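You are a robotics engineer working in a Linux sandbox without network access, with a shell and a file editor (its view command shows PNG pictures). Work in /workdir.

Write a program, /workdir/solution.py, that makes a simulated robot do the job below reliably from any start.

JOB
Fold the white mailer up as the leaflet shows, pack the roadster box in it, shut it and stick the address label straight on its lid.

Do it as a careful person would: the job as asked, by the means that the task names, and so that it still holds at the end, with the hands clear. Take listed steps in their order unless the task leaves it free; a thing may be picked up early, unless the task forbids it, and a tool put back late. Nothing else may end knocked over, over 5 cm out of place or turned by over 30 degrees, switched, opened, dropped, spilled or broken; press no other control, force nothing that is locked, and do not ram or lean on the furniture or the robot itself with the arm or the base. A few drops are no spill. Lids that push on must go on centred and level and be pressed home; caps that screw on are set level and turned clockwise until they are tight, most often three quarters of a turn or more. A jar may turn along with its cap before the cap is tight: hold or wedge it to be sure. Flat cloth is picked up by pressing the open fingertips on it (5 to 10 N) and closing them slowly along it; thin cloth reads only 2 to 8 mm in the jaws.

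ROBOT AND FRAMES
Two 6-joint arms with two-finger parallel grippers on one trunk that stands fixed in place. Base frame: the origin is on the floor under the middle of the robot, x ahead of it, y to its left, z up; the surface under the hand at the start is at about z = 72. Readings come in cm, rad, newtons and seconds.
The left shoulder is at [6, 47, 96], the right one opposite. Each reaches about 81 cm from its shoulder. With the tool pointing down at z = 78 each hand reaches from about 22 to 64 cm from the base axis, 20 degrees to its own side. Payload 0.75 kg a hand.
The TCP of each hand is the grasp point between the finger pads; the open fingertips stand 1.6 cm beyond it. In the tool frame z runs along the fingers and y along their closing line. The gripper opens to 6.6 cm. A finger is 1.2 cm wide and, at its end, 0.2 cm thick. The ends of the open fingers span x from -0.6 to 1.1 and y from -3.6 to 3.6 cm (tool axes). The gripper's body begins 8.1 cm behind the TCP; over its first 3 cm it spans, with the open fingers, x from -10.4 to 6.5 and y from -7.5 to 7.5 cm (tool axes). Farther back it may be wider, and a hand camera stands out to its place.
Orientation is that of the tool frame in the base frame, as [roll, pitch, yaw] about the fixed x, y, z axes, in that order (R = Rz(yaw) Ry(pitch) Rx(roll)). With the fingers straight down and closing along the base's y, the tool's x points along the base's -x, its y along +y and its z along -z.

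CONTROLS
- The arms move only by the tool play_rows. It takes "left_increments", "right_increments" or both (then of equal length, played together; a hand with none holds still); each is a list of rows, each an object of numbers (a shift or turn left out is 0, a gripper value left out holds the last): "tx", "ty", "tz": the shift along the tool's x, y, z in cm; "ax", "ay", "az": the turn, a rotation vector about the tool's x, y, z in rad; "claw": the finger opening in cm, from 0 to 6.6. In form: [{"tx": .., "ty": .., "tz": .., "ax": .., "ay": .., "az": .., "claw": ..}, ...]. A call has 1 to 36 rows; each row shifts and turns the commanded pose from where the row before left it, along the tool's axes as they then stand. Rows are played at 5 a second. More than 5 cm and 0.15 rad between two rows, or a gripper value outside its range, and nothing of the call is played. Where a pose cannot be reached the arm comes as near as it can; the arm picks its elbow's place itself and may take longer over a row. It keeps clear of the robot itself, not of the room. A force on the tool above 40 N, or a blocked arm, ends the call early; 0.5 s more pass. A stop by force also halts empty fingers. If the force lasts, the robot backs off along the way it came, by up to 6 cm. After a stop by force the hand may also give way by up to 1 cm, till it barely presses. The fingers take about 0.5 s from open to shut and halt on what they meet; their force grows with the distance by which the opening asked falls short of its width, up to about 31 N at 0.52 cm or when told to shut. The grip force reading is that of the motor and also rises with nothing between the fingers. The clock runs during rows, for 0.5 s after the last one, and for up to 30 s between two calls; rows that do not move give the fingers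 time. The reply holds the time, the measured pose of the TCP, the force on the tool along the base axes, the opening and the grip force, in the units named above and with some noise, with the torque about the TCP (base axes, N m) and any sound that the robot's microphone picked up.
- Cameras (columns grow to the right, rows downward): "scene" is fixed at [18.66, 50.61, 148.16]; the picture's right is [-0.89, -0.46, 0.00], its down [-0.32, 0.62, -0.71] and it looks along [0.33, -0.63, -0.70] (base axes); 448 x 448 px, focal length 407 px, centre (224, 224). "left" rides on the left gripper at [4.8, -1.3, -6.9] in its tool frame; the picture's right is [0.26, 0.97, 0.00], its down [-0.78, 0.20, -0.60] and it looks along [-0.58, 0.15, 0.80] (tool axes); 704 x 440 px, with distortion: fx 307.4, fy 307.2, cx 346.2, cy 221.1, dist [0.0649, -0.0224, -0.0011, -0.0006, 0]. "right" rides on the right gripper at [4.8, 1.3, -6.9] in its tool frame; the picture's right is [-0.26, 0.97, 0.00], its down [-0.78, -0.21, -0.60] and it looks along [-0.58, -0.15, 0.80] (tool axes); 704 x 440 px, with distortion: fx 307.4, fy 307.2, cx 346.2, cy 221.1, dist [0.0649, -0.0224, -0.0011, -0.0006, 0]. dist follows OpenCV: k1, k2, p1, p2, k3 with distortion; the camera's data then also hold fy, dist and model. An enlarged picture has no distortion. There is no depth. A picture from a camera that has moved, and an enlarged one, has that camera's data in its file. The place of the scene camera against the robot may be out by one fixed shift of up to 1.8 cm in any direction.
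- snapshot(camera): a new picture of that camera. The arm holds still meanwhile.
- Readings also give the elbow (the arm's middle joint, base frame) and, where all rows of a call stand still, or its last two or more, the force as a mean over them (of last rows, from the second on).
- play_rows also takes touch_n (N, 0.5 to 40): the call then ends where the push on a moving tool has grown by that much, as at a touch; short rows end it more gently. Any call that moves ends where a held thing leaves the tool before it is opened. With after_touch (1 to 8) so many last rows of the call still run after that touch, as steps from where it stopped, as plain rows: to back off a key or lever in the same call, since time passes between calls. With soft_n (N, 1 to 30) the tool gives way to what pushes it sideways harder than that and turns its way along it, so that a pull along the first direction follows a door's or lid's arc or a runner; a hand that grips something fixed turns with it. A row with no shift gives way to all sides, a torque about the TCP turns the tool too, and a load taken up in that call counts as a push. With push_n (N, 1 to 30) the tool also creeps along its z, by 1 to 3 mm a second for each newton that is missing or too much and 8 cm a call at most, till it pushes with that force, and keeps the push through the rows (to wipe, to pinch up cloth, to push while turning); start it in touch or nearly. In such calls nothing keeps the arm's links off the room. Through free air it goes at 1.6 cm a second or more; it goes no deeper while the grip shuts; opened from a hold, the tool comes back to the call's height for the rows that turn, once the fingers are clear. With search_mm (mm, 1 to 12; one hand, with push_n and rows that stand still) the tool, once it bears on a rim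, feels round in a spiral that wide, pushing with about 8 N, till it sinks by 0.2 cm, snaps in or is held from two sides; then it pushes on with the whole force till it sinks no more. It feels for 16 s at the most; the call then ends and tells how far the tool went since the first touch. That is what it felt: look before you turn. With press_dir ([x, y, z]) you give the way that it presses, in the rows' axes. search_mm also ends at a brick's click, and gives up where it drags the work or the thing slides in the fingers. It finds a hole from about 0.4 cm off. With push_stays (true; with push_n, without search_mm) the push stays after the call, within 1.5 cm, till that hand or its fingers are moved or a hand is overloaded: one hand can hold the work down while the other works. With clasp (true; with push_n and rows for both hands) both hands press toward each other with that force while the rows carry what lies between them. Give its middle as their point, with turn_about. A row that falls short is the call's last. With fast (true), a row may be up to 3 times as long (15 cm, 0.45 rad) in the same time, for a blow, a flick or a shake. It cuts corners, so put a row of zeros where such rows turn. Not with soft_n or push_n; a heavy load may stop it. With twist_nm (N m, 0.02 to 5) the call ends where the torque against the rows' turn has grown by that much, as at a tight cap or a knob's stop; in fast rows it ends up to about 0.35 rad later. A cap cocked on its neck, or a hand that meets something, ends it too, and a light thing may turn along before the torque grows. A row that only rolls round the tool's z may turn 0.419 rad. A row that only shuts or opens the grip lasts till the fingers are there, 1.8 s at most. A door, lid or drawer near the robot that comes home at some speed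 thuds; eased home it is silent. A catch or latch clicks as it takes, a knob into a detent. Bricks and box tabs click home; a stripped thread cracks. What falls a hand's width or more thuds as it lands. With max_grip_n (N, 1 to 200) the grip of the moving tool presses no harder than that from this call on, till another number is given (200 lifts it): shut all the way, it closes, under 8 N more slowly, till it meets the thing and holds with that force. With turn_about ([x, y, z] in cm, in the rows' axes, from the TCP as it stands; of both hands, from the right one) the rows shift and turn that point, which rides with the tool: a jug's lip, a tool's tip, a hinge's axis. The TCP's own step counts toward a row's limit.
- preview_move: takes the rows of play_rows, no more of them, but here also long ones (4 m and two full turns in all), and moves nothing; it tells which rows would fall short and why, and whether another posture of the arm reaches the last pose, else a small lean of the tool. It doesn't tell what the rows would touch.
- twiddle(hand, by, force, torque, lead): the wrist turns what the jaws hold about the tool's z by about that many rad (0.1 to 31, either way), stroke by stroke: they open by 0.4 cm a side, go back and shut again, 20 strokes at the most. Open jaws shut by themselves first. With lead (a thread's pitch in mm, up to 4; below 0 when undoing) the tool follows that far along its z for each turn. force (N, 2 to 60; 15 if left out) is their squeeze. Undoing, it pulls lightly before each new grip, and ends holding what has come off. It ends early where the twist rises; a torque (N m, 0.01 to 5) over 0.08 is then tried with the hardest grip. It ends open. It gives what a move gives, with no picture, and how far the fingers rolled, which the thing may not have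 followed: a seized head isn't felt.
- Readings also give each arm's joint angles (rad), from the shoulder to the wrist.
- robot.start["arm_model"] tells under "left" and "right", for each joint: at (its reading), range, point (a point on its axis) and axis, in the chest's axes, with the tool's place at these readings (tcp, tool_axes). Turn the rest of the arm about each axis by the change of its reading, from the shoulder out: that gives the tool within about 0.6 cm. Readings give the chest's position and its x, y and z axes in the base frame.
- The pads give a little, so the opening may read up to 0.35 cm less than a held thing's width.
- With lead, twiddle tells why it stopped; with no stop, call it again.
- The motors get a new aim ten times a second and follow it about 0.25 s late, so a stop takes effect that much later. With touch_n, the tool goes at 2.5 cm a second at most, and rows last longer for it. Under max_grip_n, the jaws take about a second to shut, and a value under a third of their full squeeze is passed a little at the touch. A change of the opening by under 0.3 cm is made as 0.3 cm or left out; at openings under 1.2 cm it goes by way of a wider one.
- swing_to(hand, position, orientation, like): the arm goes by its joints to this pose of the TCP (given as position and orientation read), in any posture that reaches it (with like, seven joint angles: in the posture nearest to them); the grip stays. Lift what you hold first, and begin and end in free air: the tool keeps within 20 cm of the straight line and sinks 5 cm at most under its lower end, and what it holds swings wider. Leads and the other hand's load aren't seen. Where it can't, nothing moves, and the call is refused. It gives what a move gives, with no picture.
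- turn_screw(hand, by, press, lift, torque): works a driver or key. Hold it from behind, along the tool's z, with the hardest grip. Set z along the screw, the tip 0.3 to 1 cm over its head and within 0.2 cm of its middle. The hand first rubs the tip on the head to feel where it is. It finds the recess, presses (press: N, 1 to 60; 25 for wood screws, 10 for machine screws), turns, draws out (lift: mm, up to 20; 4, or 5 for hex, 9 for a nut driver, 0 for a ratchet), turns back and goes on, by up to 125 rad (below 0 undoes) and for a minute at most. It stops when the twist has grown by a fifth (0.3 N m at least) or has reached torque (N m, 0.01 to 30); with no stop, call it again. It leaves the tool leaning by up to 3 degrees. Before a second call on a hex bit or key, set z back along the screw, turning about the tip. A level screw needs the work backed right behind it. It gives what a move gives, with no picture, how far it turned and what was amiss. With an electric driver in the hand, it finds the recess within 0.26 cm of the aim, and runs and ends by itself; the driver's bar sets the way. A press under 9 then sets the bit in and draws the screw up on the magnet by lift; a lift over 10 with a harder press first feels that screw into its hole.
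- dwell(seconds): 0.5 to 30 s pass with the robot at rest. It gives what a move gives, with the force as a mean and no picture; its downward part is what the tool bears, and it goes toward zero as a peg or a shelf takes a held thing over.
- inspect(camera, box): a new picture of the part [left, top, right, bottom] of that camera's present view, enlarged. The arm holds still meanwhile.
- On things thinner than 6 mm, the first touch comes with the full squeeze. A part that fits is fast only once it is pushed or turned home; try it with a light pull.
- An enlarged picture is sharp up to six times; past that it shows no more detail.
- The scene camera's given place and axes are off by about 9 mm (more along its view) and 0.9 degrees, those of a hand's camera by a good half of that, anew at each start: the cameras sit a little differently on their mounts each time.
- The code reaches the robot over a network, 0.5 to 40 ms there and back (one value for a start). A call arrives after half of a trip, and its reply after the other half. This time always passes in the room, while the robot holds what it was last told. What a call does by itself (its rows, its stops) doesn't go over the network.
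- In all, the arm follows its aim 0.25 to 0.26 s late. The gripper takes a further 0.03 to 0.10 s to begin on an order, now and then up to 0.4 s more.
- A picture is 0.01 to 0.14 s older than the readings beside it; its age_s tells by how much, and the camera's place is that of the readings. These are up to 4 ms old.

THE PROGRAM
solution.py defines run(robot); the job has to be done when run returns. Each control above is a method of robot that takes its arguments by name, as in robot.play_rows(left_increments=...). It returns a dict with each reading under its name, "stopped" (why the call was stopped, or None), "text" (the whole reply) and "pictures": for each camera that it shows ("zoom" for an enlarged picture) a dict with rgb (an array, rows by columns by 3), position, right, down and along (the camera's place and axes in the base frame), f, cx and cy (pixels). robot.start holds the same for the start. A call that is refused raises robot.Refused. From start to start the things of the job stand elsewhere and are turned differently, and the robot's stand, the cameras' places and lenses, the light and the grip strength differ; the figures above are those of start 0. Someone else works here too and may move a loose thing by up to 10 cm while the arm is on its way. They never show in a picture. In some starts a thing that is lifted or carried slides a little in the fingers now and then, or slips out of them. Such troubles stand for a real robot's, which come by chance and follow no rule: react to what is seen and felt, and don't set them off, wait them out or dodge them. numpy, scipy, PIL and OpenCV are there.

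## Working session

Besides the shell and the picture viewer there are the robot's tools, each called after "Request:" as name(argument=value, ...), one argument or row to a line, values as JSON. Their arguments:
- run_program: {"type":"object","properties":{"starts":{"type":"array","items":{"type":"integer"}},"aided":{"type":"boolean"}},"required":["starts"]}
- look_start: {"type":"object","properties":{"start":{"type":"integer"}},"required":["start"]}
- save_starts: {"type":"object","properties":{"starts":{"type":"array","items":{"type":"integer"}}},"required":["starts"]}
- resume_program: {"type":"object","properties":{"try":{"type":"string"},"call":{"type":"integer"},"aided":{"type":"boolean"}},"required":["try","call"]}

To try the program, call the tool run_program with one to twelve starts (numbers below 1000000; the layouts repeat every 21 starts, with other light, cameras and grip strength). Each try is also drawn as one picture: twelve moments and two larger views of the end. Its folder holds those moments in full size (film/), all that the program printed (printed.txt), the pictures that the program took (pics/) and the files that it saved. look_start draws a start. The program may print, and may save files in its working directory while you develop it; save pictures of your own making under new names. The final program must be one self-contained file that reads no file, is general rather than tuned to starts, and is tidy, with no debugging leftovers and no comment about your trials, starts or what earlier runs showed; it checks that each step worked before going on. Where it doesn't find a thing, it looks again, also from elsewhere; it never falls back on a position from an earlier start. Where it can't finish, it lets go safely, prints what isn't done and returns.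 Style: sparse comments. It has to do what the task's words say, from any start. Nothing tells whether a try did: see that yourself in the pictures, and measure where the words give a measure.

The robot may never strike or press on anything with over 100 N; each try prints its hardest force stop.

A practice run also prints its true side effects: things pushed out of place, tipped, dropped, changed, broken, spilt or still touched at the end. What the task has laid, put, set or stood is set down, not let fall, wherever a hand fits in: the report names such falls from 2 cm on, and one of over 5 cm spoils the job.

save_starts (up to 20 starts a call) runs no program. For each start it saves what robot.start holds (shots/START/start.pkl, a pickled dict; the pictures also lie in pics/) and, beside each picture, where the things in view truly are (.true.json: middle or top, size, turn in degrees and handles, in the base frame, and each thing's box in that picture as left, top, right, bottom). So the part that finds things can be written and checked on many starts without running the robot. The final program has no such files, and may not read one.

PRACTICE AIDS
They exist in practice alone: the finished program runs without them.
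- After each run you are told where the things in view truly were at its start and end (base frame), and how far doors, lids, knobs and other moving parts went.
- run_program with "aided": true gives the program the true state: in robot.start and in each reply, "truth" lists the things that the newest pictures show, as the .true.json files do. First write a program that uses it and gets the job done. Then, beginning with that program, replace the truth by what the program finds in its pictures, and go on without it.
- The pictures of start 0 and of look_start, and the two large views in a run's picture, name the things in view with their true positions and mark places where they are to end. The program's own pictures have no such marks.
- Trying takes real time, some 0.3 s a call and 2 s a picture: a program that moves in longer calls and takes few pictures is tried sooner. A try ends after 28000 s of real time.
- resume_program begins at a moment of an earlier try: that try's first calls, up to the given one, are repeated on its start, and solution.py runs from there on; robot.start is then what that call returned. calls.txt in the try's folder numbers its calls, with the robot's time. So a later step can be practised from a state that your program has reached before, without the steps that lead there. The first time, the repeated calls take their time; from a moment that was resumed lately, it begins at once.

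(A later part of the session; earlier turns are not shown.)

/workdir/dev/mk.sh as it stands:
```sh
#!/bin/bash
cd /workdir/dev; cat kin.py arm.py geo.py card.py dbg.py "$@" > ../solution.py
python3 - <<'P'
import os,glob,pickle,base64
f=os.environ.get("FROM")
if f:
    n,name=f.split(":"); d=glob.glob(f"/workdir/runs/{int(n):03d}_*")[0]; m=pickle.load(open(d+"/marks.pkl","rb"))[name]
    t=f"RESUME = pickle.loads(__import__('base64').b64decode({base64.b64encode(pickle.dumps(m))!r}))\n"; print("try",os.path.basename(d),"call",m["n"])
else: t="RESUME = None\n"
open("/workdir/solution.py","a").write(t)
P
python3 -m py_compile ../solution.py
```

```bash
cd /workdir/src; sed -n 236,352p e_job.py
```

```text
    def hold_back(s, hand, pose):
        """Takes the back wall by one end, sets it upright and slides the mailer to a pose."""
        def at(m, a, opening, out=0, up=0):
            along = rx(a)[:, 1]; R = tool(sin(60) * U + cos(60) * along, -along)
            return m([7.2, 5.26, .14 + up] + 3 * along - out * R[:, 2], R, opening)
        m = s.frame(hand); a = s.state["back"]
        s.rig.goto(hand, [at(m, a, 4, 7, 2.5), at(m, a, 4, 5.5), at(m, a, 4)], 8); s.pinch(hand, at(m, a, 0))
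        s.state.update(pose, back=90); s.move(hand, [at(m, 89.3, 0), at(s.frame(hand), 89.3, 0)]); s.rig.bear(hand, 15)
    def slide_tray(s, hand, pose): s.state.update(pose); s.move(hand, [s.frame(hand)(*WALL_GRIP)])
    def hold_side(s, hand, pose):
        """Takes a finished side wall and slides the mailer to a pose."""
        p, R = WALL_GRIP; m = s.frame(hand)
        s.rig.goto(hand, [m(p + 6 * UP - V, R, 3), m(p, R)], 8); s.pinch(hand, m(p, R)); s.slide_tray(hand, pose); s.rig.bear(hand, 15)
    def fold_ear(s, hand, wall, seconds):
        m = s.frame(hand); end = 1 if wall == "back" else -1; name = f"right {wall} ear"
        def at(e, r=3.3, out=0):
            R = lean(52, np.interp(e, [0, 130], [12, -15] if end > 0 else [3, 0]))
            return m(against({wall: max(86, s.state[wall]), name: e}, name, 8.5 + r, 6.96 * end, R) - out * R[:, 2], R, 0)
        path = [at(e) for e in (10, 35, 60, 80, 100, 120, 132, 143)]
        first = min(0, s.state[f"{hand} {wall} ear"]) - 15
        s.rig.goto(hand, [at(first, 3.8, 5), at(first, 3.5)], then=path); s.move(hand, path, 6); s.rig.dwell(seconds)
        s.move(hand, [at(125), at(100), at(65), at(62, 3.3, 5)], 8); s.state[f"{hand} {wall} ear"] = 82
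    def sweep(s, hand):
        """Tips the mailer to get a finger under the side flap, and bends the flap up."""
        m = s.frame(hand); R = lean(50, 0); held = s.arm[OTHER[hand]].pose()
        def at(outer, rest, r=3): return m(against(curled(outer, rest), "right inner", 14.31 + r, 0, R), R, 0)
        tipped = turned(*held, m(-8.83 * U)[0], m.R @ -V, 6.5 * SIDE[hand])
        path = [at(18, 28, 3.2), at(30, 40, 3.2), at(50, 40), at(75, 36), at(88, 40), at(90, 60), at(90, 85)]
        s.rig.goto(hand, [m([20.4, 0, 5], R, 0)], then=path)
        s.both(hand, [(m([20.4, 0, 1.3]), tipped), (m([18, 0, 1.3]), tipped), (at(9, 14, 3.2), held), (at(9, 14, 3.2), (*held, None, -20 * UP))])
        s.move(hand, path, 6); s.move(hand, [at(80, 55), at(55, 45), at(35, 35)], 12); s.rig.leave(hand, 4)
        s.state.update(side_wall(*SWEPT, hand))
    def square_front(s, hand):
        """Pushes the front wall upright, or its ear would stand too high for the side wall to roll over."""
        m = s.frame(hand); R = tool(slant(5, -90), U)
        def at(a, force=0): return m(against({"front": a}, "front", 5, -9, R), R, 0, force * V)
        s.rig.goto(hand, [(at(68)[0] + 4 * UP, *at(68)[1:]), at(68)]); s.move(hand, [at(85), at(100, 3)], 3, wait=10); s.move(hand, [at(72)]); s.rig.leave(hand, 4)
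        s.state["front"] = 88
    def roll(s, hand):
        """Rolls the side flap over the ears between the fingers, squeezes it together and presses its tabs home."""
        m = s.frame(hand); v = -.6
        def at(outer, top, inner, r, by=0, behind=25):
            Q = tool([sin(by), -.12, cos(by)], slant(90, 90 - 1.9 * by)); folds = side_wall(outer, top, inner); axes = placed(folds)["right inner"][0]
            tip = against(folds, "right inner", 14.31 + r, v, Q, 0, -U, 1.2); opening = min(6.2, behind - tip[0])
            return m(tip_at(tip, Q, opening, -U), Q, opening, (outer > 80) * (behind > 9) * axes @ [7, 0, 10] / (r + .7))
        def prop(u, z, opening):
            Q = tool([.38, -.12, 1], slant(90, 60))
            return m(tip_at([u, v, z], Q, opening, U), Q, opening)
        if s.state[hand + " inner"] < 30: over = [at(20, 18, 4, 3, 18), at(42, 30, 4, 1.5, 18), at(60, 38, 8, 1.4, 18), at(84, 48, 10, 1.4, 14), at(90, 62, 12, 1.5, 8), at(91, 85, 14, 1.7, 3), at(91, 105, 18, 2, 0, 11), at(91, 100, 36, 2.5, 0, 9.4), at(91, 96, 54, 3, 0, 9)]
        else: over = [prop(13, 7, OPEN), prop(12.8, 3.8, OPEN), prop(11.3, 2.9, OPEN), prop(9, 2.7, OPEN), prop(9, 2.9, 4.2), at(91, 82, 52, 2.4, 0, 9.2), at(91, 90, 62, 3, 0, 9)]
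        s.rig.goto(hand, over[:1], then=over); s.rig.heard = ""
        for waypoint in over[1:]: s.move(hand, [waypoint])
        s.lock(hand)
    def lock(s, hand):
        """Squeezes the rolled wall flatter each time and rubs it down, till its tabs drop into the slots."""
        m = s.frame(hand); arm = s.arm[hand]; held = s.arm[OTHER[hand]].pose(); R = tool([0, -.12, 1], V); v = -.6
        def at(opening, u, z, out=0, down=0): return m([u + opening / 2, v, z], R, opening, out * U - down * UP), (*held, None, m.R @ (-out * U - 15 * UP))
        def on(opening, z, down=0): return at(opening, outside - opening, z, -4, down)
        s.both(hand, [at(2.8, 6.2, 1.4), at(1.8, 7.2, 1.4)], 2); s.both(hand, [at(1.3, 7.7, 1.5)], 2, wait=2)
        outside = m.local(arm.pose()[0])[0] + arm.width / 2
        for width in SQUEEZES:
            if "click" in s.rig.heard: break
            s.both(hand, [on(1.6, 1.2), on(1.6, 2.2)], 4); arm.claw = width; s.both(hand, [on(width, 2.2)], 4, wait=3)
            down = np.interp(width, [.7, .9], [12, 5]); s.both(hand, [on(width, 2, 4), on(width, .8, down)], 1, wait=2)
        s.both(hand, [at(3.5, 6.7, 1.2), at(3.5, 6.7, 8)], 8, wait=1)
        if "click" not in s.rig.heard: raise Trouble(f"the {hand} wall did not click home")
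        s.state.update(side_wall(*LOCKED, hand) | dict.fromkeys([hand + " front ear", hand + " back ear"], 89.5), front=89); s.clicked.add(hand)
    def see_side(s, hand, *more):
        """Looks at one side, and tells whether it is locked."""
        s.look(hand, (7, 0, 2), [(-25, 35), (15, 15)], [*more, *side_wall(0, 0, 0, hand)], [side_wall(*folds, hand) for folds in (ZERO, SWEPT, SPRUNG, LOCKED)])
        return hand in s.clicked and s.state[hand + " outer"] > 80
    def side(s, hand):
        ears = {wall: f"{hand} {wall} ear" for wall in ("back", "front")}
        for k in range(4):
            s.see_side(hand, "front", "lid", *ears.values())
            loose = [wall for wall, ear in ears.items() if s.state[ear] < 75 - 3 * k]
            if not loose or s.state[hand + " outer"] > 25: break
            if k == 3: raise Trouble(f"the {hand} ears do not stay in")
            for wall in loose: s.fold_ear(hand, wall, 6)
        if s.state[hand + " outer"] < 35: s.sweep(hand)
        if hand == "left": s.square_front(hand)
        s.roll(hand)
    def left_side(s):
        if s.see_side("left", "back", "lid"): return True
        s.rig.home("left"); s.hold_back("right", dict(x=35.5, y=4, yaw=-93)); s.side("left"); s.rig.let_go("right", 9); s.rig.home("right")
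    def right_side(s):
        s.rig.home("left"); done = s.see_side("right", "lid"); s.rig.home("right")
        if done: return True
        s.hold_side("left", dict(x=35.5, y=6, yaw=-86)); s.side("right"); s.rig.home("right")
        s.move("left", [s.arm["left"].pose()]); s.slide_tray("left", TRAY); s.rig.let_go("left", 7)
class Lid(Sides):
    """Packs the box and shuts the lid."""
    def strayed(s):
        """Brings the open tray back if it has left its place, and tells whether it had."""
        if apart(s.state, TRAY) < 2.5 + s.tries or s.state["lid"] > 25: return False
        hand = "right" if s.state["y"] < TRAY["y"] - 4 else "left"; s.rig.home(OTHER[hand])
        s.hold_side(hand, TRAY); s.rig.let_go(hand, 7); s.rig.home(hand)
        return True
    def set_in(s):
        """Carries the box round the wing and into the tray, with the hand tipped away from the lid."""
        m = s.frame("left"); grip, goal = s.take_box(s.state, [7.5, 0]); R = holding(goal, grip)[1]; Z = rz(s.state["yaw"])
        def at(u, v, z, tipped=0): return m([u, v, 1.7 + z])[0], Z @ rx(tipped) @ Z.T @ R
        beside = m.local(holding(s.box, grip)[0])[0] > 15 or s.box["x"] > s.state["x"] + 12
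        first = [holding(s.box, grip, 1.2), at(20, 6, 1.2), at(17, -3.2, 1.2), at(17, -3.2, 7.5)] if beside else [holding(s.box, grip, 7.5)]
        s.carry(first + [at(0, -3.2, 7.5), at(0, -.6, 7.2, 12), at(0, .3, 4.8, 12)], 8); s.carry([at(0, .3, .8, 12), (*at(0, .3, .6, 12), None, -3 * UP)], 5)
        s.box = goal; s.rig.jaws("left", 5.5, 2); s.move("left", [at(0, .3, 5.3, 12), at(0, -3, 10, 12)], 10)
    def pack(s):
        s.look("left", (0, 3, 3), [(-40, 35), (0, 20)], ["lid", "flap"])
        if s.strayed(): return False
        s.box = s.see_box(s.box); u, v, _ = s.frame("left").local(holding(s.box, DOWN)[0]); turn = s.box["yaw"] - s.state["yaw"]
        if (np.abs([u, v]) + np.abs(rz(turn)[:2, :2]) @ [5, 2.2] < [9, 6]).all(): return True
        s.set_in()
    def on_flap(s, hand, m, folds, opening=0, force=0):
        Q, t = placed(folds)["flap"]; R = tool(Q @ [sin(28), cos(28), 0], -SIDE[hand] * U)
        return m(Q @ [-1, 22.2, .14] + t, R, opening, -force * placed(folds)["lid"][0] @ V)
    def hold_flap(s, hand, bends):
        """Takes the tuck flap, sets the lid upright and presses the mailer down through it."""
```

```bash
cd /workdir/src; cat b_rig.py c_card.py; ls ../runs/165_start68 ../runs/165_start68/film; cat mk.sh
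```

```text
class Rig:
    """Moves both arms. A waypoint is (place, axes, opening, force); what is left out stays, except the force."""
    def __init__(s, robot):
        s.robot = robot; s.height = 0; s.heard = ""
        s.arm = {hand: Arm(hand, robot.start) for hand in SIDE}
    def call(s, name, **arguments):
        try: reply = getattr(s.robot, name)(**arguments)
        except s.robot.Refused as refusal: raise Refusal(str(refusal)) from None
        for arm in s.arm.values():
            arm.read(reply)
            if reply["stopped"]: arm.ordered = arm.q
        s.heard += reply["text"]
        return reply
    def dwell(s, seconds): s.call("dwell", seconds=seconds)
    def spread(s, paths, speed):
        """Cuts the legs of the paths into steps of equal time; also tells to which leg each step belongs."""
        now = {hand: (*s.arm[hand].goal, s.arm[hand].claw, s.arm[hand].push) for hand in paths}
        steps = {hand: [] for hand in paths}; legs = []
        for leg in range(max(map(len, paths.values()))):
            then = {}; count = 1
            for hand, path in paths.items():
                given = [*path[min(leg, len(path) - 1)], None, None, None]
                then[hand] = [old if new is None else new for old, new in zip([*now[hand][:3], ZERO], given)]
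                (p0, R0, _, f0), (p1, R1, _, f1) = now[hand], then[hand]
                need = max(5 * norm(p1 - p0) / speed, np.degrees(norm(rotvec(R0.T @ R1))) / min(5.5, .8 * speed), norm(f1 - f0) / max(4, speed))
                count = max(count, int(np.ceil(need - 1e-6)))
            for hand in paths:
                (p0, R0, w0, f0), (p1, R1, w1, f1) = now[hand], then[hand]; turn = rotvec(R0.T @ R1)
                steps[hand] += [(p0 + (p1 - p0) * k, R0 @ rot(turn * k), w0 + (w1 - w0) * k, f0 + (f1 - f0) * k) for k in np.arange(1, count + 1) / count]
            now = then; legs += [leg] * count
        return steps, legs
    def lead(s, arm, steps):
        """The commands that make a soft arm follow these steps with their forces, and its state after them."""
        q, run, preload = arm.wanted, arm.run, arm.preload; ahead = arm.ordered - q - preload
        orders = [(*forward(arm.hand, arm.ordered), arm.claw)]
        for p, R, claw, force in steps:
            new = arm.solve(p, R, q)
            if new is None or leeway(new) < 0: raise Trouble(f"the {arm.hand} hand cannot reach {p.round()}")
            load = jacobian(arm.hand, new + arm.errors[:6]).T @ force / STIFFNESS
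            step = new - q + (load - preload) * (np.abs(load) > np.abs(preload)); q, preload = new, load
            run = np.where(step * run < -1e-12, step, run + step)
            ahead = ahead + np.clip(-arm.lag(q, run) - ahead, -.03, .03) * np.clip(np.abs(run) / .003, 0, 1)
            orders.append((*forward(arm.hand, q + ahead + preload), claw))
        return orders, dict(wanted=q, ordered=q + ahead + preload, run=run, goal=(p, R), claw=claw, push=force, preload=preload)
    def move(s, paths, speed=5., wait=0, free=False, carry=False, **options):
        steps, legs = s.spread(paths, speed); legs += legs[-1:] * wait
        plans = {hand: s.lead(s.arm[hand], steps[hand] + steps[hand][-1:] * wait) for hand in paths}
        rows = {hand: [] for hand in paths}; leg_of_row = []; short = []
        for i, leg in enumerate(legs):
            changes = {}
            for hand, (orders, _) in plans.items():
                (p0, R0, _), (p1, R1, claw) = orders[i:i + 2]; changes[hand] = R0.T @ (p1 - p0), rotvec(R0.T @ R1), np.clip(claw, 0, OPEN)
            count = 1 + int(max(max(norm(shift) / 4.8, norm(turn) / .14) for shift, turn, _ in changes.values())); leg_of_row += [leg] * count
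            for hand, (shift, turn, claw) in changes.items():
                rows[hand] += [row(*rot(-turn * k / count) @ shift / count, *turn / count, claw) for k in range(count)]
        for first in range(0, len(leg_of_row), 36):
            reply = s.call("play_rows", **{hand + "_increments": rows[hand][first:first + 36] for hand in rows}, **options); why = reply["stopped"]
            if why and not carry and "left the tool" in why:
                at = re.search(r"row (\d+)", why); leg = leg_of_row[min(first + (int(at[1]) - 1 if at else 0), len(leg_of_row) - 1)]
                s.take_up(paths)
                return s.move({hand: path[min(leg, len(path) - 1):] for hand, path in paths.items()}, speed, wait, free, **options)
            short += map(float, re.findall(r"short by ([\d.]+) cm", reply["text"]))
            if why or max(short, default=0) > 1.5: raise Trouble(why or "a pose was out of reach")
        for hand, (_, state) in plans.items():
            arm = s.arm[hand]; vars(arm).update(state)
            if norm(arm.pose()[0] - arm.goal[0]) > (1.5 if free else 3.5): raise Trouble(f"the {hand} hand did not get there")
            if free and not short: arm.learn()
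        if short: s.take_up(paths)
    def take_up(s, moving):
        """A stop resets both arms' commands, so a hand that was holding has to press again."""
        for hand, arm in s.arm.items():
            goal, push = arm.goal, arm.push; s.sync(hand)
            if hand not in moving and push.any(): s.move({hand: [(*goal, None, push)]})
    def touch(s, hand, way, most, force=3., speed=1.5):
        """Moves straight on till the tool meets something, and tells whether it did."""
        arm = s.arm[hand]; R = forward(hand, arm.ordered)[1]; count = int(np.ceil(5 * most / speed))
        why = s.call("play_rows", **{hand + "_increments": [row(*R.T @ way * most / count)] * count}, touch_n=force)["stopped"]
        if why and "as was asked" not in why: raise Trouble(why)
        s.sync(hand)
        return bool(why)
    def jaws(s, hand, claw, rows=1, **options):
        s.arm[hand].claw = claw
        if s.call("play_rows", **{hand + "_increments": [dict(claw=claw)] * rows}, **options)["stopped"]: s.take_up([hand])
    def swing(s, hand, q, splits=2):
        arm = s.arm[hand]; run = q - arm.q; ordered = q - arm.lag(q, run); p, R = forward(hand, ordered)
        try: reply = s.call("swing_to", hand=hand, position=p.tolist(), orientation=Rotation.from_matrix(R).as_euler("xyz").tolist(), like=np.insert(ordered, 2, 0).tolist())
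        except Refusal:
            if not splits: raise
            s.swing(hand, (q + arm.q) / 2, splits - 1)
            return s.swing(hand, q, splits - 1)
        if "left the tool" in (reply["stopped"] or ""): return s.swing(hand, q, splits)
        if reply["stopped"]: raise Trouble(reply["stopped"])
        arm.settle(q, ordered, run)
    def sync(s, hand):
        """Makes the pose that the hand has got to the one it is to keep."""
        arm = s.arm[hand]
        try: s.swing(hand, arm.q, 0)
        except Refusal: arm.settle(arm.q, arm.ordered, np.zeros(6))
    def aloft(s, hand, q):
        """The posture above this one in which the wrist can turn without sweeping anything."""
        arm = s.arm[hand]; p, R = arm.pose(q); wrist = p - (HAND + TIP[2]) * R[:, 2] - shoulder(hand)
        rise = max(0, max(10, s.height + 2) - wrist[2]); flat = wrist * [1, 1, 0]
        shift = rise * UP - flat * max(0, 1 - np.sqrt(57 ** 2 - (wrist[2] + rise) ** 2) / norm(flat)) * (rise > 0)
        for k in np.linspace(0, 1, 9)[1:]:
            new = arm.solve(p + k * shift, R, q)
            if new is not None: q = np.clip(new, LIMITS[0] + .05, LIMITS[1] - .05)
        return q
    def travel(s, hand, q, claw=None):
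        """Up, over by the joints, and down."""
        arm = s.arm[hand]; here = s.aloft(hand, arm.q); there = s.aloft(hand, q)
        def straight(q):
            try: s.swing(hand, q, 0)
            except Refusal: s.move({hand: [arm.pose(q)]}, 15)
        if norm(arm.pose(here)[0] - arm.pose()[0]) > 2: straight(here)
        lower = norm(arm.pose(there)[0] - arm.pose(q)[0]) > 2; s.swing(hand, there if lower else q)
        if claw is not None and abs(claw - arm.claw) > .05: s.jaws(hand, claw, max_grip_n=200)
        if lower: straight(q)
    def goto(s, hand, path, speed=10, then=()):
        """Travels to the first waypoint, in a posture that also suits those after it, and follows the path."""
        arm = s.arm[hand]; cost, q = arm.posture([*path, *then])
        if q is None or leeway(q) < 0 or cost > 60: raise Trouble(f"the {hand} hand cannot reach {path[-1][0].round()}")
        s.travel(hand, q, path[0][2]); arm.goal = path[0][:2]
        if path[1:]: s.move({hand: path[1:]}, speed, free=True)
    def home(s, *hands):
        for hand in hands: s.goto(hand, [(np.array([26, -38 * SIDE[hand], 95.]), DOWN, None)])
    def leave(s, hand, back=6, up=0):
        p, R = s.arm[hand].goal; p = p - R[:, 2] * back
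        s.move({hand: [(p,), (p + up * UP,)]}, 15)
    def bear(s, hand, force):
        """Presses down, less where the joints' friction brings the reading near the force limit."""
        arm = s.arm[hand]; s.sync(hand); s.move({hand: [(*arm.goal, None, -force * UP)]}, 4)
        if arm.force > 29: s.move({hand: [(*arm.goal, None, -max(12, force + 29 - arm.force) * UP)]}, 4)
    def let_go(s, hand, back, up=0, opening=4):
        s.move({hand: [s.arm[hand].pose()]}, 8); s.jaws(hand, opening, max_grip_n=200); s.leave(hand, back, up)
    def room(s, hand, q):
        """How far the open hand is from the other arm, the robot's platform and the things on the table."""
        other = s.arm[OTHER[hand]]; own = np.vstack(hand_parts(*s.arm[hand].pose(q), OPEN))[::5]
        leaflet = np.maximum(58 - own[:, 0], own[:, 2] - 100).min()
        return min(cdist(own, np.vstack(other.parts(other.q, other.claw))[::3]).min() - 3, off_platform(own), leaflet, own[:, 2].min() - TABLE - max(8, s.height))
    def watch(s, hand, target, toward, by, far=30, roll=None):
        """Takes a picture of a place, from as near to the asked direction as the arm can get."""
        arm = s.arm[hand]; sight = arm.mount[1] @ [0, -sin(14), cos(14)]; options = []
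        for swerve, tip, turn, more in grid([0, -25, 25], [0, -12, 12], np.arange(0, 360, 30), [0, 5]):
            back = slant(by + tip, toward + swerve); R = tool(back, slant(90, turn)) @ tool(-sight, U).T
            cost, q = arm.posture([(target + (far + more) * back - R @ arm.mount[0], R)])
            if q is None or leeway(q) < .1: continue
            cost += np.abs(q - arm.q)[3:].sum() / 2 if roll is None else 6 * abs(q[5] - roll)
            options.append((cost + abs(swerve) * sin(by) / 5 + abs(tip) / 5 + more / 2, q))
        for _, q in sorted(options, key=lambda option: option[0]):
            if s.room(hand, q) > 1.5:
                s.travel(hand, q, OPEN)
                return s.picture(hand)
        if far > 40: raise Trouble(f"the {hand} hand finds no place to look from")
        return s.watch(hand, target, toward, .7 * by, far + 4, roll)
    def picture(s, hand):
        arm = s.arm[hand]; picture = s.robot.snapshot(camera=hand)["pictures"][hand]; R = camera_axes(picture) @ arm.mount[1].T
        arm.sharpen(picture["position"] - R @ (arm.mount[0] + TIP), R)
        return View(s, hand, picture)
def row(*values): return dict(zip(("tx", "ty", "tz", "ax", "ay", "az", "claw"), map(float, values)))

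"#The mailer, in its own axes: u along its length, v toward the lid, and up"
CARD = .28
def symmetric(half): return half + [(-u, v) for u, v in half[::-1]]
def cut_blank():
    """Each panel's parent, a point on its crease, the crease's direction and the outline."""
    panels = {"base": (None, ZERO, U, symmetric([(8.83, -5.26), (8.83, 5.26)])),
              "front": ("base", -5.26 * V, -U, symmetric([(0, -8.92), (.54, -9.06), (.93, -9.46), (1.08, -10), (8.5, -10), (8.5, -5.26)])[:-1]),
              "back": ("base", 5.26 * V, U, symmetric([(8.5, 5.26), (8.5, 10.07)])),
              "lid": ("back", 10.07 * V, U, symmetric([(7.71, 10.07), (7.71, 20.22)])),
              "flap": ("lid", 20.22 * V, U, symmetric([(7.18, 20.22), (7.18, 22.3), (6.9, 23.32), (6.1, 24.05), (5.1, 24.3)]))}
    for hand, side in SIDE.items():
        for name, parent, outline in (
                ("front ear", "front", [(8.5, -9.8), (10.8, -9.62), (13.17, -8.17), (13.17, -5.87), (12.75, -5.5), (8.5, -5.5)]),
                ("back ear", "back", [(8.5, 5.5), (12.75, 5.5), (13.17, 5.87), (13.17, 8.17), (10.8, 9.6), (8.5, 9.78)]),
                ("wing", "lid", [(7.71, 10.26), (8.55, 10.48), (9.28, 11.02), (9.93, 11.82), (11.48, 14.6), (11.48, 18.13), (7.71, 19.47)]),
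                ("outer", "base", [(8.83, -5.3), (13.63, -5.3), (13.63, 5.3), (8.83, 5.3)]),
                ("top", hand + " outer", [(13.63, -4.9), (14.31, -4.9), (14.31, 4.9), (13.63, 4.9)]),
                ("inner", hand + " top", [(14.31, -4.9), (18.68, -4.6), (18.68, 4.6), (14.31, 4.9)])):
            panels[f"{hand} {name}"] = parent, side * outline[0][0] * U, -side * V, [(side * u, v) for u, v in outline[::side]]
    return panels
PANELS = cut_blank()
CREASES = list(PANELS)[1:]
def placed(folds):
    """Each panel's turn and shift from the flat blank."""
    out = {"base": (np.eye(3), ZERO)}
    for name in CREASES:
        parent, at, axis, _ = PANELS[name]; R, t = out[parent]; hinge = at + UP * CARD / 2; Q = rot(axis * np.radians(folds.get(name, 0)))
        out[name] = R @ Q, R @ (hinge - Q @ hinge) + t
    return out
def spot(folds, name, u, v, z=0):
    R, t = placed(folds)[name]
    return R @ [u, v, z] + t
def within(name, points):
    outline = np.array(PANELS[name][3]); along = np.roll(outline, -1, 0) - outline
    if name == "front": return (np.abs(points[:, :2] - [0, -7.63]) < [8.5, 2.37]).all(1)
    return (along[:, 0] * (points[:, 1:2] - outline[:, 1]) >= along[:, 1] * (points[:, :1] - outline[:, 0])).all(1)
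def tip_at(p, R, opening, side):
    """Where the middle between the tips has to be for the finger on that side to have its tip at p."""
    return np.array(p, float) - R[:, 1] * np.sign(R[:, 1] @ side) * opening / 2
def against(folds, name, u, v, R, opening=0, side=None, depth=4):
    """Where the tool has to be for a finger to bear on a panel's outer face with its tip over (u, v)."""
    Q, t = placed(folds)[name]; middle = ZERO if side is None else tip_at(ZERO, R, opening, side)
    fingers = np.vstack([finger(k, opening, depth) for k in ((-1, 1) if side is None else [np.sign(R[:, 1] @ side)])])
    points = (fingers @ R.T + middle) @ Q + [u, v, 0]
    return Q @ [u, v, -max(points[within(name, points), 2], default=0)] + t + middle
class Frame:
    """Turns waypoints from a thing's axes into the robot's; for the left hand they are mirrored."""
    def __init__(s, pose, hand):
        s.R = rz(pose["yaw"]) @ np.diag([SIDE[hand], 1, 1]); s.t = np.array([pose["x"], pose["y"], TABLE]); s.flip = np.diag([1, SIDE[hand], 1])
    def __call__(s, p, R=None, claw=None, force=ZERO): return s.R @ p + s.t, None if R is None else s.R @ R @ s.flip, claw, s.R @ force
    def local(s, p): return s.R.T @ (p - s.t)
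../runs/165_start68:
calls.txt
d0024.png
d0049.png
d0123.png
d0131.png
d0139.png
d0172.png
d0180.png
d0187.png
d0195.png
d0206.png
d0237.png
d0241.png
d0258.png
d0266.png
d0284.png
d0358.png
d0393.png
d0397.png
d0447.png
d0482.png
d0486.png
d0561.png
d0596.png
d0600.png
d0669.png
d0704.png
d0708.png
d0795.png
d0830.png
d0834.png
d0912.png
d0929.png
film
film.png
log.txt
marks.pkl
notes.pkl
pics
printed.txt
solution.py
views.pkl

../runs/165_start68/film:
00_0s.png
01_46s.png
02_82s.png
03_138s.png
04_219s.png
05_326s.png
06_508s.png
07_662s.png
08_815s.png
09_1005s.png
10_1177s.png
11_1389s.png
#!/bin/bash
# usage: [FROM=run:key] [UNTIL=key] [SHOTS=1] [RETRY=1] mk.sh [extra files]
cd /workdir/src; cat [a-f]_*.py z_dev.py "$@" > ../solution.py
python3 - <<'P'
import os,glob,pickle,base64
f=os.environ.get("FROM"); e=os.environ.get
if f:
    M={}
    for i,f in enumerate(f.split(",")):
        n,name=f.split(":"); n,_,k=n.partition("_"); d=glob.glob(f"/workdir/runs/{int(n):03d}_start{k or '*'}")[0]; m=pickle.load(open(d+"/marks.pkl","rb"))[name]
        when=[float(l.split()[1]) for l in open(d+"/calls.txt") if l.split()[0]==str(m["n"])][0]; M[when]=m|dict(i=i); print("try",os.path.basename(d),"call",m["n"],when)
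    t=f"RESUME = pickle.loads(__import__('base64').b64decode({base64.b64encode(pickle.dumps(M))!r}))\n"
else: t="RESUME = None\n"
open("/workdir/solution.py","a").write(t+f"UNTIL = {e('UNTIL')!r}; SHOTS = {int(e('SHOTS',1))}; RETRY = {int(e("RETRY",1))}; CHEAT = {int(e('CHEAT',0))}; TRACE = {e('TRACE','')!r}; DO = {e('DO','')!r}\n")
P
python3 -m py_compile ../solution.py
```

```bash
cd /workdir/src; cat z_dev.py; sed -n 280,360p ../runs/165_start68/calls.txt | cut -c1-200; ls ../runs/165_start68/pics | head -60 | tr '\n' ' '
```

```text
import pickle, time as _time, traceback, sys
np.set_printoptions(precision=2, suppress=True, linewidth=200)
_log = open("log.txt", "w", buffering=1)
def log(*a): print(*a, file=_log)
LEVEL = ("x", "y", "yaw")
TRUE = {"front": "front wall", "back": "back wall", "lid": "lid", "flap": "tuck flap"}
for _h in SIDE: TRUE |= {f"{_h} {a}": f"{_h} {b}" for a, b in (("front ear", "front ear"), ("back ear", "back ear"), ("wing", "lid wing"), ("outer", "outer wall"), ("top", "wall top"), ("inner", "inner wall"))}
def short(n): return n if n in ("x", "y", "yaw", "lid", "flap") else "".join(w[0] for w in n.split()).upper()
class Count:
    def __init__(s, robot): s.r = robot; s.n = 0; s.start = robot.start; s.Refused = robot.Refused; s.T = {}; s.fresh = set(); s.t = 0; s.note(robot.start)
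    def note(s, r):
        new = {t["name"]: t for t in r.get("truth", [])}; s.T.update(new); s.fresh = set(new); s.t = r.get("t", s.t)
    def __getattr__(s, k):
        def call(**kw):
            try: r = getattr(s.r, k)(**kw)
            except s.Refused as e: log("  ! refused", k, str(e)[:150]); raise
            s.n += 1; s.note(r)
            t = [l for l in r["text"].split("\n") if l and "stops so far" not in l and "joints allow" not in l and not re.match(r"(t|(left_|right_|chest|truth|scene|zoom|left|right)[a-z_ ]*):", l)]
            if t and k not in ("inspect", "snapshot") and "as was asked" not in t[0]: log("  !", s.n, " ".join(t).replace("; the commanded pose is now the measured one", "")[:170])
            return r
        return call
class D: job = robot = None; views = []; offset = ZERO, 0.; stage = ""; notes = []; last = {}
def true_state(raw=False):
    T = D.robot.T
    if "white mailer" not in T: return {}
    m = T["white mailer"]; out = dict(x=m["centre"][0], y=m["centre"][1], yaw=m["yaw"])
    if not raw: out = mine(out)
    return out | {k: T["white mailer " + v]["now"] for k, v in TRUE.items() if "white mailer " + v in T}
def mine(pose):
    t, a = D.offset; x, y, _ = rz(a) @ [pose["x"], pose["y"], 0] + t
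    return dict(x=x, y=y, yaw=pose["yaw"] + a)
def arms(): return {h: pickle.loads(pickle.dumps(a)) for h, a in D.job.arm.items()}
def plain(a): return dict(vars(a))
_picture = Rig.picture
def picture(s, hand):
    v = _picture(s, hand); v.index = D.robot.n
    D.views.append(dict(n=D.robot.n, stage=D.stage, hand=hand, arms={h: pickle.loads(pickle.dumps(plain(a))) for h, a in s.arm.items()}, lens={k: x for k, x in v.lens.items() if k != "rgb"},
                        png=cv2.imencode(".png", v.lens["rgb"])[1], T=dict(D.robot.T), fresh=set(D.robot.fresh), state=dict(D.job.state), true=true_state(), offset=D.offset))
    return v
Rig.picture = picture
_calibrate = calibrate
def calibrate(arms, layouts):
    t0 = _time.process_time(); left = _calibrate(arms, layouts); T = true_state(True); S = layouts[-1][0]
    if T: D.offset = np.array([S["x"] - T["x"], S["y"] - T["y"], 0]), 0.
    log("  calibrate", left.round(1), "off", D.offset[0][:2], "yaw", round(S["yaw"] - T.get("yaw", 0), 1), f"{_time.process_time() - t0:.1f}s")
    return left
_sight = Job.sight
def sight(s, hand, *where):
    ok = _sight(s, hand, *where)
    if not ok: log("  no sighting", hand, where, D.robot.n)
    return ok
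Job.sight = sight
def diff(S, T): return " ".join(f"{short(k)}={T[k]:.{1 if k in 'xy' else 0}f}{S[k] - T[k]:+.{2 if k in 'xy' else 1 if k == 'yaw' else 0}f}" for k in T if k in LEVEL or abs(S[k] - T[k]) > 3)
_fit_mailer = fit_mailer
def fit_mailer(state, views, unsure, others, reach):
    t0 = _time.process_time(); out, share = _fit_mailer(state, views, unsure, others, reach); t0 = _time.process_time() - t0
    T = true_state(); D.notes.append(dict(views=[v.index for v in views], state=dict(state), doubts=unsure, others=others, reach=reach, out=dict(out), share=share, true=T, stage=D.stage))
    log(f"  fit {views[-1].index} r{reach} {share:.2f}", diff(out, T) if T else "", "|", " ".join(f"{short(k)}={x:.{1 if k in LEVEL else 0}f}" for k, x in out.items() if k in unsure or k in LEVEL and not T))
    return out, share
_withdraw = Job.withdraw
def withdraw(s):
    e = sys.exc_info()
    if e[1]:
        log("TROUBLE", D.robot.n, " < ".join(f.name for f in traceback.extract_tb(e[2])[:0:-1] if f.name not in ("g", "move", "<lambda>", "both", "call")), repr(e[1])[:150]); [at(h) for h in SIDE]; shot("trouble")
        if not RETRY: raise SystemError("no retry")
    _withdraw(s)
Job.withdraw = withdraw
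_find_box = find_box
def find_box(view, *a):
    out = _find_box(view, *a); b = D.robot.T.get("roadster box")
    if b: T = mine(dict(x=b["centre"][0], y=b["centre"][1], yaw=b["yaw"])); log(f"  box {view.index} true {T['x']:.1f} {T['y']:.1f} z{b['centre'][2] - 72:.1f} {T['yaw']:.0f}", out and f"{out['x'] - T['x']:+.1f} {out['y'] - T['y']:+.1f} {wrap(out['yaw'] - T['yaw'], 180):+.0f}")
    return out
def watched(cls, name):
    f = getattr(cls, name)
    def g(s, *a, **k):
        if name in ("roll", "sweep", "fold_wing", "pry_ear", "take_box"): mark("_".join([name] + [str(x) for x in a[:1] if isinstance(x, (str, int))]))
        out = f(s, *a, **k); shot(" ".join([name] + [str(x) for x in a[:2] if isinstance(x, (str, int))])); return out
    g.__name__ = name; setattr(cls, name, g)
_carry = Job.carry
def carry(s, path, speed):
    try: _carry(s, path, speed)
    finally:
        D.robot.snapshot(camera="left"); b = D.robot.T.get("roadster box")
        if b: log("  carried", np.array(b["centre"]) + D.offset[0] - s.arm["left"].pose()[0], "w", s.arm["left"].width, changes())
Job.carry = carry
for _n in "drag pry_ear lever_wall pinch hold_back hold_side fold_ear sweep roll take_box overfold hold_flap fold_wing".split(): watched(Job, _n)
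def shot(tag, w=70):
    if not SHOTS: return
    sc = D.scene; d = np.array([D.job.state["x"], D.job.state["y"], 76]) - sc["position"]; c = np.clip(np.array([d @ sc["right"], d @ sc["down"]]) / (d @ sc["along"]) * sc["f"] + 224, w, 448 - w)
    im = np.ascontiguousarray(D.robot.inspect(camera="scene", box=[int(c[0] - w), int(c[1] - w), int(c[0] + w), int(c[1] + w)])["pictures"]["zoom"]["rgb"]).copy()
    cv2.putText(im, f"{D.robot.n} {tag}", (5, 20), 0, .7, (255, 255, 0), 2); cv2.imwrite(f"d{D.robot.n:04d}.png", im[..., ::-1])
    log(f"  [{D.robot.n}] {tag}:", changes())
def at(hand, tag=""):
    m = D.job.frame(hand); a = D.job.arm[hand]; p = m.local(a.pose()[0]); log("   ", tag, hand[0], "tip", p, "err", p - m.local(a.goal[0]), "w", a.width)
_move = Rig.move
def move(s, paths, *a, **k):
    try: _move(s, paths, *a, **k)
    finally:
        if TRACE:
            f = sys._getframe(1)
            while f.f_code.co_name in ("move", "both", "goto", "g"): f = f.f_back
            out = []
            for h in paths:
                m = D.job.frame(h); arm = s.arm[h]; p = m.local(arm.pose()[0]); out.append(f"{h[0]} {p.round(1)} e{(p - m.local(arm.goal[0])).round(1)} w{arm.width:.1f}")
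            if any(x in f.f_code.co_name for x in TRACE.split(",")) or TRACE == "1": log(f"     {D.robot.n} {f.f_code.co_name}", re.sub(r"\[ +", "[", re.sub(" +", " ", " | ".join(out))), changes(), foot(list(paths)[0]) if f.f_code.co_name == "lock" else "")
Rig.move = move
def foot(h):
    T = true_state(); a = [T.get(f"{h} {k}", 0) for k in ("outer", "top", "inner")]; return f"<{a[0]:.1f} {a[1]:.1f} {8.83 + 4.8 * cos(a[0]) + .68 * cos(a[0] + a[1]) + 4.6 * cos(sum(a)):.2f} c{D.job.arm[h].claw:.2f} w{D.job.arm[h].width:.2f}>"
def tilt():
    T = D.robot.T; z = [T["white mailer " + k]["centre"][2] - h if "white mailer " + k in D.robot.fresh else np.nan for k, h in (("front wall", 74.5), ("left outer wall", 74.6), ("right outer wall", 74.6))]
    return " tilt" + str(np.round(z, 1)) if np.nanmax(z + [0]) > .15 and D.stage in ("left_wing", "right_wing", "shut", "pack") else ""
def changes(): return changed() + tilt()
def changed():
    T = true_state(); out = " ".join(f"{short(k)}={x:.{1 if k in 'xy' else 0}f}" for k, x in T.items() if abs(x - D.last.get(k, 0)) > (.15 if k in "xy" else .9))
    D.last = {k: x if abs(x - D.last.get(k, 0)) > (.15 if k in "xy" else .9) else D.last.get(k, 0) for k, x in T.items()}; return out
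def freeze(job):
    layouts = [(pose, [(x[0].hand, *x[1:]) for x in sightings]) for pose, sightings in job.layouts]
    return pickle.dumps(dict(job={k: x for k, x in vars(job).items() if k not in ("rig", "arm", "layouts")}, layouts=layouts, rig={k: x for k, x in vars(job.rig).items() if k not in ("robot", "arm", "heard")},
                             arms={h: plain(a) for h, a in job.arm.items()}, n=D.robot.n, T=D.robot.T, offset=D.offset, scene=D.scene))
def thaw(job, blob):
    m = pickle.loads(blob); vars(job).update(m["job"]); vars(job.rig).update(m["rig"])
    for h, a in job.arm.items(): vars(a).update(m["arms"][h])
    job.layouts = [(pose, [(job.arm[x[0]], *x[1:]) for x in sightings]) for pose, sightings in m["layouts"]]
    D.robot.n, D.robot.T, D.offset, D.scene = m["n"], m["T"], m["offset"], m["scene"]
def mark(key):
    if key not in D.marks: D.marks[key] = dict(key=key, n=D.robot.n, blob=freeze(D.job), lenses=D.lenses); pickle.dump(D.marks, open("marks.pkl", "wb"))
def label_truth():
    T = D.robot.T
    if "address label" not in T or "white mailer" not in T: return ""
    L = T["address label"]; S = true_state(True); p = Frame(S, "right").local(np.array(L["centre"], float))
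    return f"u {p[0]:.2f} v {p[1]:.2f} z {p[2]:.2f} yaw {wrap(L['yaw'] - S['yaw'], 360):.0f} lid {S['lid']:.0f} flap {S['flap']:.0f}"
def run(robot):
    global RESUME, DO
    if RESUME: RESUME = RESUME[min(RESUME, key=lambda t: abs(t - robot.start["t"]))]; D.stage = "left_wing"
    if "###" in DO: DO = DO.split("###")[RESUME["i"]].strip()
    D.robot = Count(robot); t0 = _time.time(); marks = D.marks = {}
    if RESUME: robot.start["pictures"] = robot.start.get("pictures") or {}; D.robot.start = dict(robot.start, pictures=RESUME["lenses"])
    job = D.job = Job(D.robot); lenses = D.lenses = {h: {k: x for k, x in p.items() if k != "rgb"} for h, p in D.robot.start["pictures"].items()}; D.scene = lenses["scene"]
    if RESUME: thaw(job, RESUME["blob"])
    try:
        first = RESUME and RESUME["key"]
        if DO: names = dict(globals(), s=job, THEN=None); exec(DO, names); first = names["THEN"] or "never"
        for name, step in STEPS + EXTRA:
            key = step.__name__
            if first and key != first: continue
            first = None; mark(key)
            log(f"== {key} @{D.robot.n} sim {D.robot.t:.0f} real {_time.time() - t0:.0f} cpu {_time.process_time():.0f}"); D.stage = key
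            if key == UNTIL: break
            if not job.attempt(step): raise SystemError('gave up')
        D.robot.snapshot(camera="scene"); log("  label", label_truth())
        log(f"== end @{D.robot.n} sim {D.robot.t:.0f} real {_time.time() - t0:.0f} cpu {_time.process_time():.0f}")
    except Exception:
        log("STOPPED", " < ".join(f"{f.name}:{f.lineno}" for f in traceback.extract_tb(sys.exc_info()[2])[:0:-1]), repr(sys.exc_info()[1]))
        try:
            for h in SIDE: at(h)
            shot("stop")
            for h in SIDE: job.rig.picture(h)
        except Exception as e: log(repr(e))
    finally: pickle.dump(D.views, open("views.pkl", "wb")); pickle.dump(D.notes, open("notes.pkl", "wb"))
EXTRA = []
280 432.8 s play_rows
281 437.0 s play_rows
282 438.7 s play_rows
283 439.9 s play_rows
284 439.9 s inspect
285 441.3 s swing_to
286 443.2 s swing_to
287 444.5 s swing_to
288 445.5 s play_rows
289 449.2 s play_rows
290 450.4 s play_rows
291 451.5 s play_rows
292 452.9 s swing_to
293 454.8 s swing_to
294 455.9 s play_rows
295 457.5 s swing_to
296 458.9 s play_rows
297 460.2 s play_rows
298 461.6 s play_rows
299 463.1 s play_rows
300 464.2 s play_rows
301 465.3 s play_rows
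302 466.2 s play_rows
303 467.5 s play_rows
304 469.6 s play_rows
305 470.7 s play_rows
306 472.0 s play_rows
307 473.7 s play_rows
308 475.0 s swing_to
309 476.3 s swing_to
310 478.7 s play_rows
311 481.1 s play_rows
312 482.4 s play_rows
313 484.2 s play_rows
314 485.5 s swing_to
315 486.8 s swing_to
316 489.4 s play_rows
317 492.5 s play_rows
318 494.4 s play_rows
319 497.0 s play_rows
320 497.8 s swing_to
321 498.6 s swing_to
322 500.5 s play_rows
323 502.9 s play_rows
324 504.2 s play_rows
325 505.6 s play_rows
326 507.9 s play_rows
327 509.8 s play_rows
328 511.2 s play_rows
329 513.5 s play_rows
330 515.6 s play_rows
331 516.9 s play_rows
332 519.8 s play_rows
333 521.4 s play_rows
334 522.7 s play_rows
335 523.4 s swing_to
336 524.2 s swing_to
337 526.1 s play_rows
338 527.7 s play_rows
339 528.5 s swing_to
340 529.2 s swing_to
341 531.0 s play_rows
342 532.9 s play_rows
343 534.1 s play_rows
344 534.9 s swing_to
345 536.1 s swing_to
346 539.0 s play_rows
347 541.4 s play_rows
348 542.8 s play_rows
349 544.6 s play_rows
350 545.9 s swing_to
351 546.7 s swing_to
352 548.6 s play_rows
353 551.0 s play_rows
354 552.9 s play_rows
355 554.2 s play_rows
356 556.5 s play_rows
357 558.7 s play_rows
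358 558.8 s inspect
359 559.6 s swing_to
360 560.7 s play_rows
000_left.json 000_left.png 000_right.json 000_right.png 000_scene.json 000_scene.png 005_left.json 005_left.png 007_left.json 007_left.png 010_left.json 010_left.png 014_right.json 014_right.png 016_right.json 016_right.png 019_right.json 019_right.png 023_left.json 023_left.png 026_left.json 026_left.png 030_zoom.json 030_zoom.png 032_left.json 032_left.png 039_left.json 039_left.png 060_zoom.json 060_zoom.png 068_left.json 068_left.png 072_left.json 072_left.png 076_left.json 076_left.png 079_left.json 079_left.png 083_left.json 083_left.png 085_left.json 085_left.png 089_left.json 089_left.png 095_right.json 095_right.png 098_right.json 098_right.png 102_right.json 102_right.png 106_right.json 106_right.png 111_right.json 111_right.png 114_right.json 114_right.png 118_right.json 118_right.png 122_left.json 122_left.png 
```

View /workdir/runs/165_start68/d0358.png

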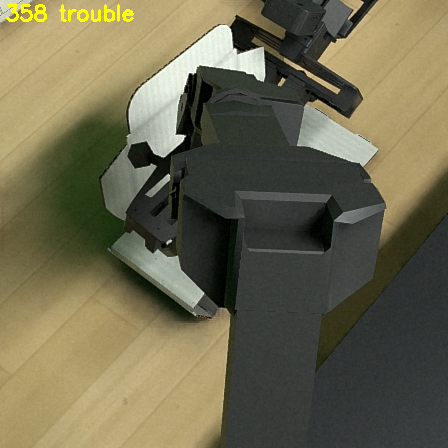

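```bash
cd /workdir/src; FROM=165_68:roll_left DO='s.roll("left")' RETRY=0 SHOTS=0 TRACE=roll,lock ./mk.sh
```

```text
try 165_start68 call 291 451.5
```

Request:
resume_program(
  try="165_start68",
  call=291,
  aided=true,
)

```text
start 68: the program ran to its end; ended at 543 s after 59 calls; force stops 1, the hardest at 40 N; side effects: parcel back is still touched; parcel right dust is still touched; picture: runs/166_start68/film.png
truly, at the start (base frame, cm): white mailer middle [32.4, -2.4, 72.1], turned -83.0 degrees; roadster box middle [56.9, 15.1, 73.7], turned -73.0 degrees; white mailer inside top [32.8, -2.4, 72.3], turned -83.0 degrees; address label middle [48.8, -32.6, 79.5], turned -107.0 degrees; white mailer right inner wall middle [34.3, -19.0, 72.1], turned to 0.0 degrees (shut 90.0, open 0.0); white mailer right wall top middle [34.0, -16.3, 72.1], turned to 0.0 degrees (shut 90.0, open 0.0); white mailer right outer wall middle [33.7, -13.6, 72.1], turned to -0.0 degrees (shut 90.0, open 0.0); white mailer right back ear middle [41.1, -12.2, 72.1], turned to 0.0 degrees (shut 90.0, open 0.0); white mailer right front ear middle [26.2, -14.0, 72.1], turned to -0.0 degrees (shut 90.0, open 0.0); white mailer right lid wing middle [48.7, -10.0, 72.1], turned to 0.0 degrees (shut 90.0, open 0.0); label feeder middle [52.9, -33.9, 75.7], turned -107.0 degrees; white mailer back wall middle [40.0, -1.5, 72.1], turned to -0.0 degrees (shut 90.0, open 0.0); white mailer front wall middle [24.8, -3.3, 72.1], turned to 0.0 degrees (shut 90.0, open 0.0); white mailer lid middle [47.4, -0.7, 72.1], turned to -0.0 degrees (shut 90.0, open 0.0); white mailer tuck flap middle [54.5, 0.2, 72.1], turned to 0.0 degrees (shut 90.0, open 0.0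); white mailer left back ear middle [38.6, 9.1, 72.1], turned to 0.0 degrees (shut 90.0, open 0.0)
truly, at the end (base frame, cm): white mailer middle [35.2, 2.6, 72.2], turned -94.0 degrees; roadster box middle [57.0, 19.9, 73.7], turned -91.0 degrees; white mailer inside top [35.6, 2.5, 72.3], turned -94.0 degrees; address label middle [48.8, -32.6, 79.5], turned -107.0 degrees; white mailer right back ear middle [39.8, -8.5, 74.4], turned to -0.2 degrees (shut 90.0, open 0.0); white mailer left inner wall middle [35.8, 12.0, 77.3], turned to 68.9 degrees (shut 90.0, open 0.0); white mailer left wall top middle [36.0, 14.3, 76.3], turned to 41.9 degrees (shut 90.0, open 0.0); white mailer right lid wing middle [40.9, -7.2, 82.1], turned to 1.7 degrees (shut 90.0, open 0.0); white mailer right outer wall middle [34.5, -8.7, 72.2], turned to 1.0 degrees (shut 90.0, open 0.0); white mailer left front ear middle [32.4, 11.7, 74.7], turned to 79.5 degrees (shut 90.0, open 0.0); white mailer left lid wing middle [42.2, 11.5, 82.1], turned to -0.4 degrees (shut 90.0, open 0.0); white mailer left outer wall middle [35.9, 12.9, 74.1], turned to 52.0 degrees (shut 90.0, open 0.0); white mailer left back ear middle [38.8, 11.0, 74.4], turned to 86.9 degrees (shut 90.0, open 0.0); white mailer back wall middle [40.5, 2.2, 74.6], turned to 90.6 degrees (shut 90.0, open 0.0); white mailer right wall top middle [34.4, -11.4, 72.2], turned to 1.2 degrees (shut 90.0, open 0.0); white mailer right inner wall middle [34.2, -14.1, 72.4], turned to 0.1 degrees (shut 90.0, open 0.0)
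truly, parts that move: white mailer right inner wall turns from 90 (shut) to 0 (open) degrees: 0 at the start, 0 to 0.1 on the way, 0.1 at the end; white mailer right wall top turns from 90 (shut) to 0 (open) degrees: 0 at the start, 0 to 1.3 on the way, 1.2 at the end; white mailer right outer wall turns from 90 (shut) to 0 (open) degrees: -0 at the start, -0.1 to 2.8 on the way, 1 at the end; white mailer right back ear turns from 90 (shut) to 0 (open) degrees: 0 at the start, -0.2 to 0.1 on the way, -0.2 at the end; white mailer right front ear turns from 90 (shut) to 0 (open) degrees: -0 at the start, -23.6 to -0 on the way, -8.8 at the end; white mailer right lid wing turns from 90 (shut) to 0 (open) degrees: 0 at the start, 0 to 5.9 on the way, 1.7 at the end; white mailer back wall turns from 90 (shut) to 0 (open) degrees: -0 at the start, -0 to 131.4 on the way, 90.6 at the end; white mailer front wall turns from 90 (shut) to 0 (open) degrees: 0 at the start, 0 to 145 on the way, 81.6 at the end
```

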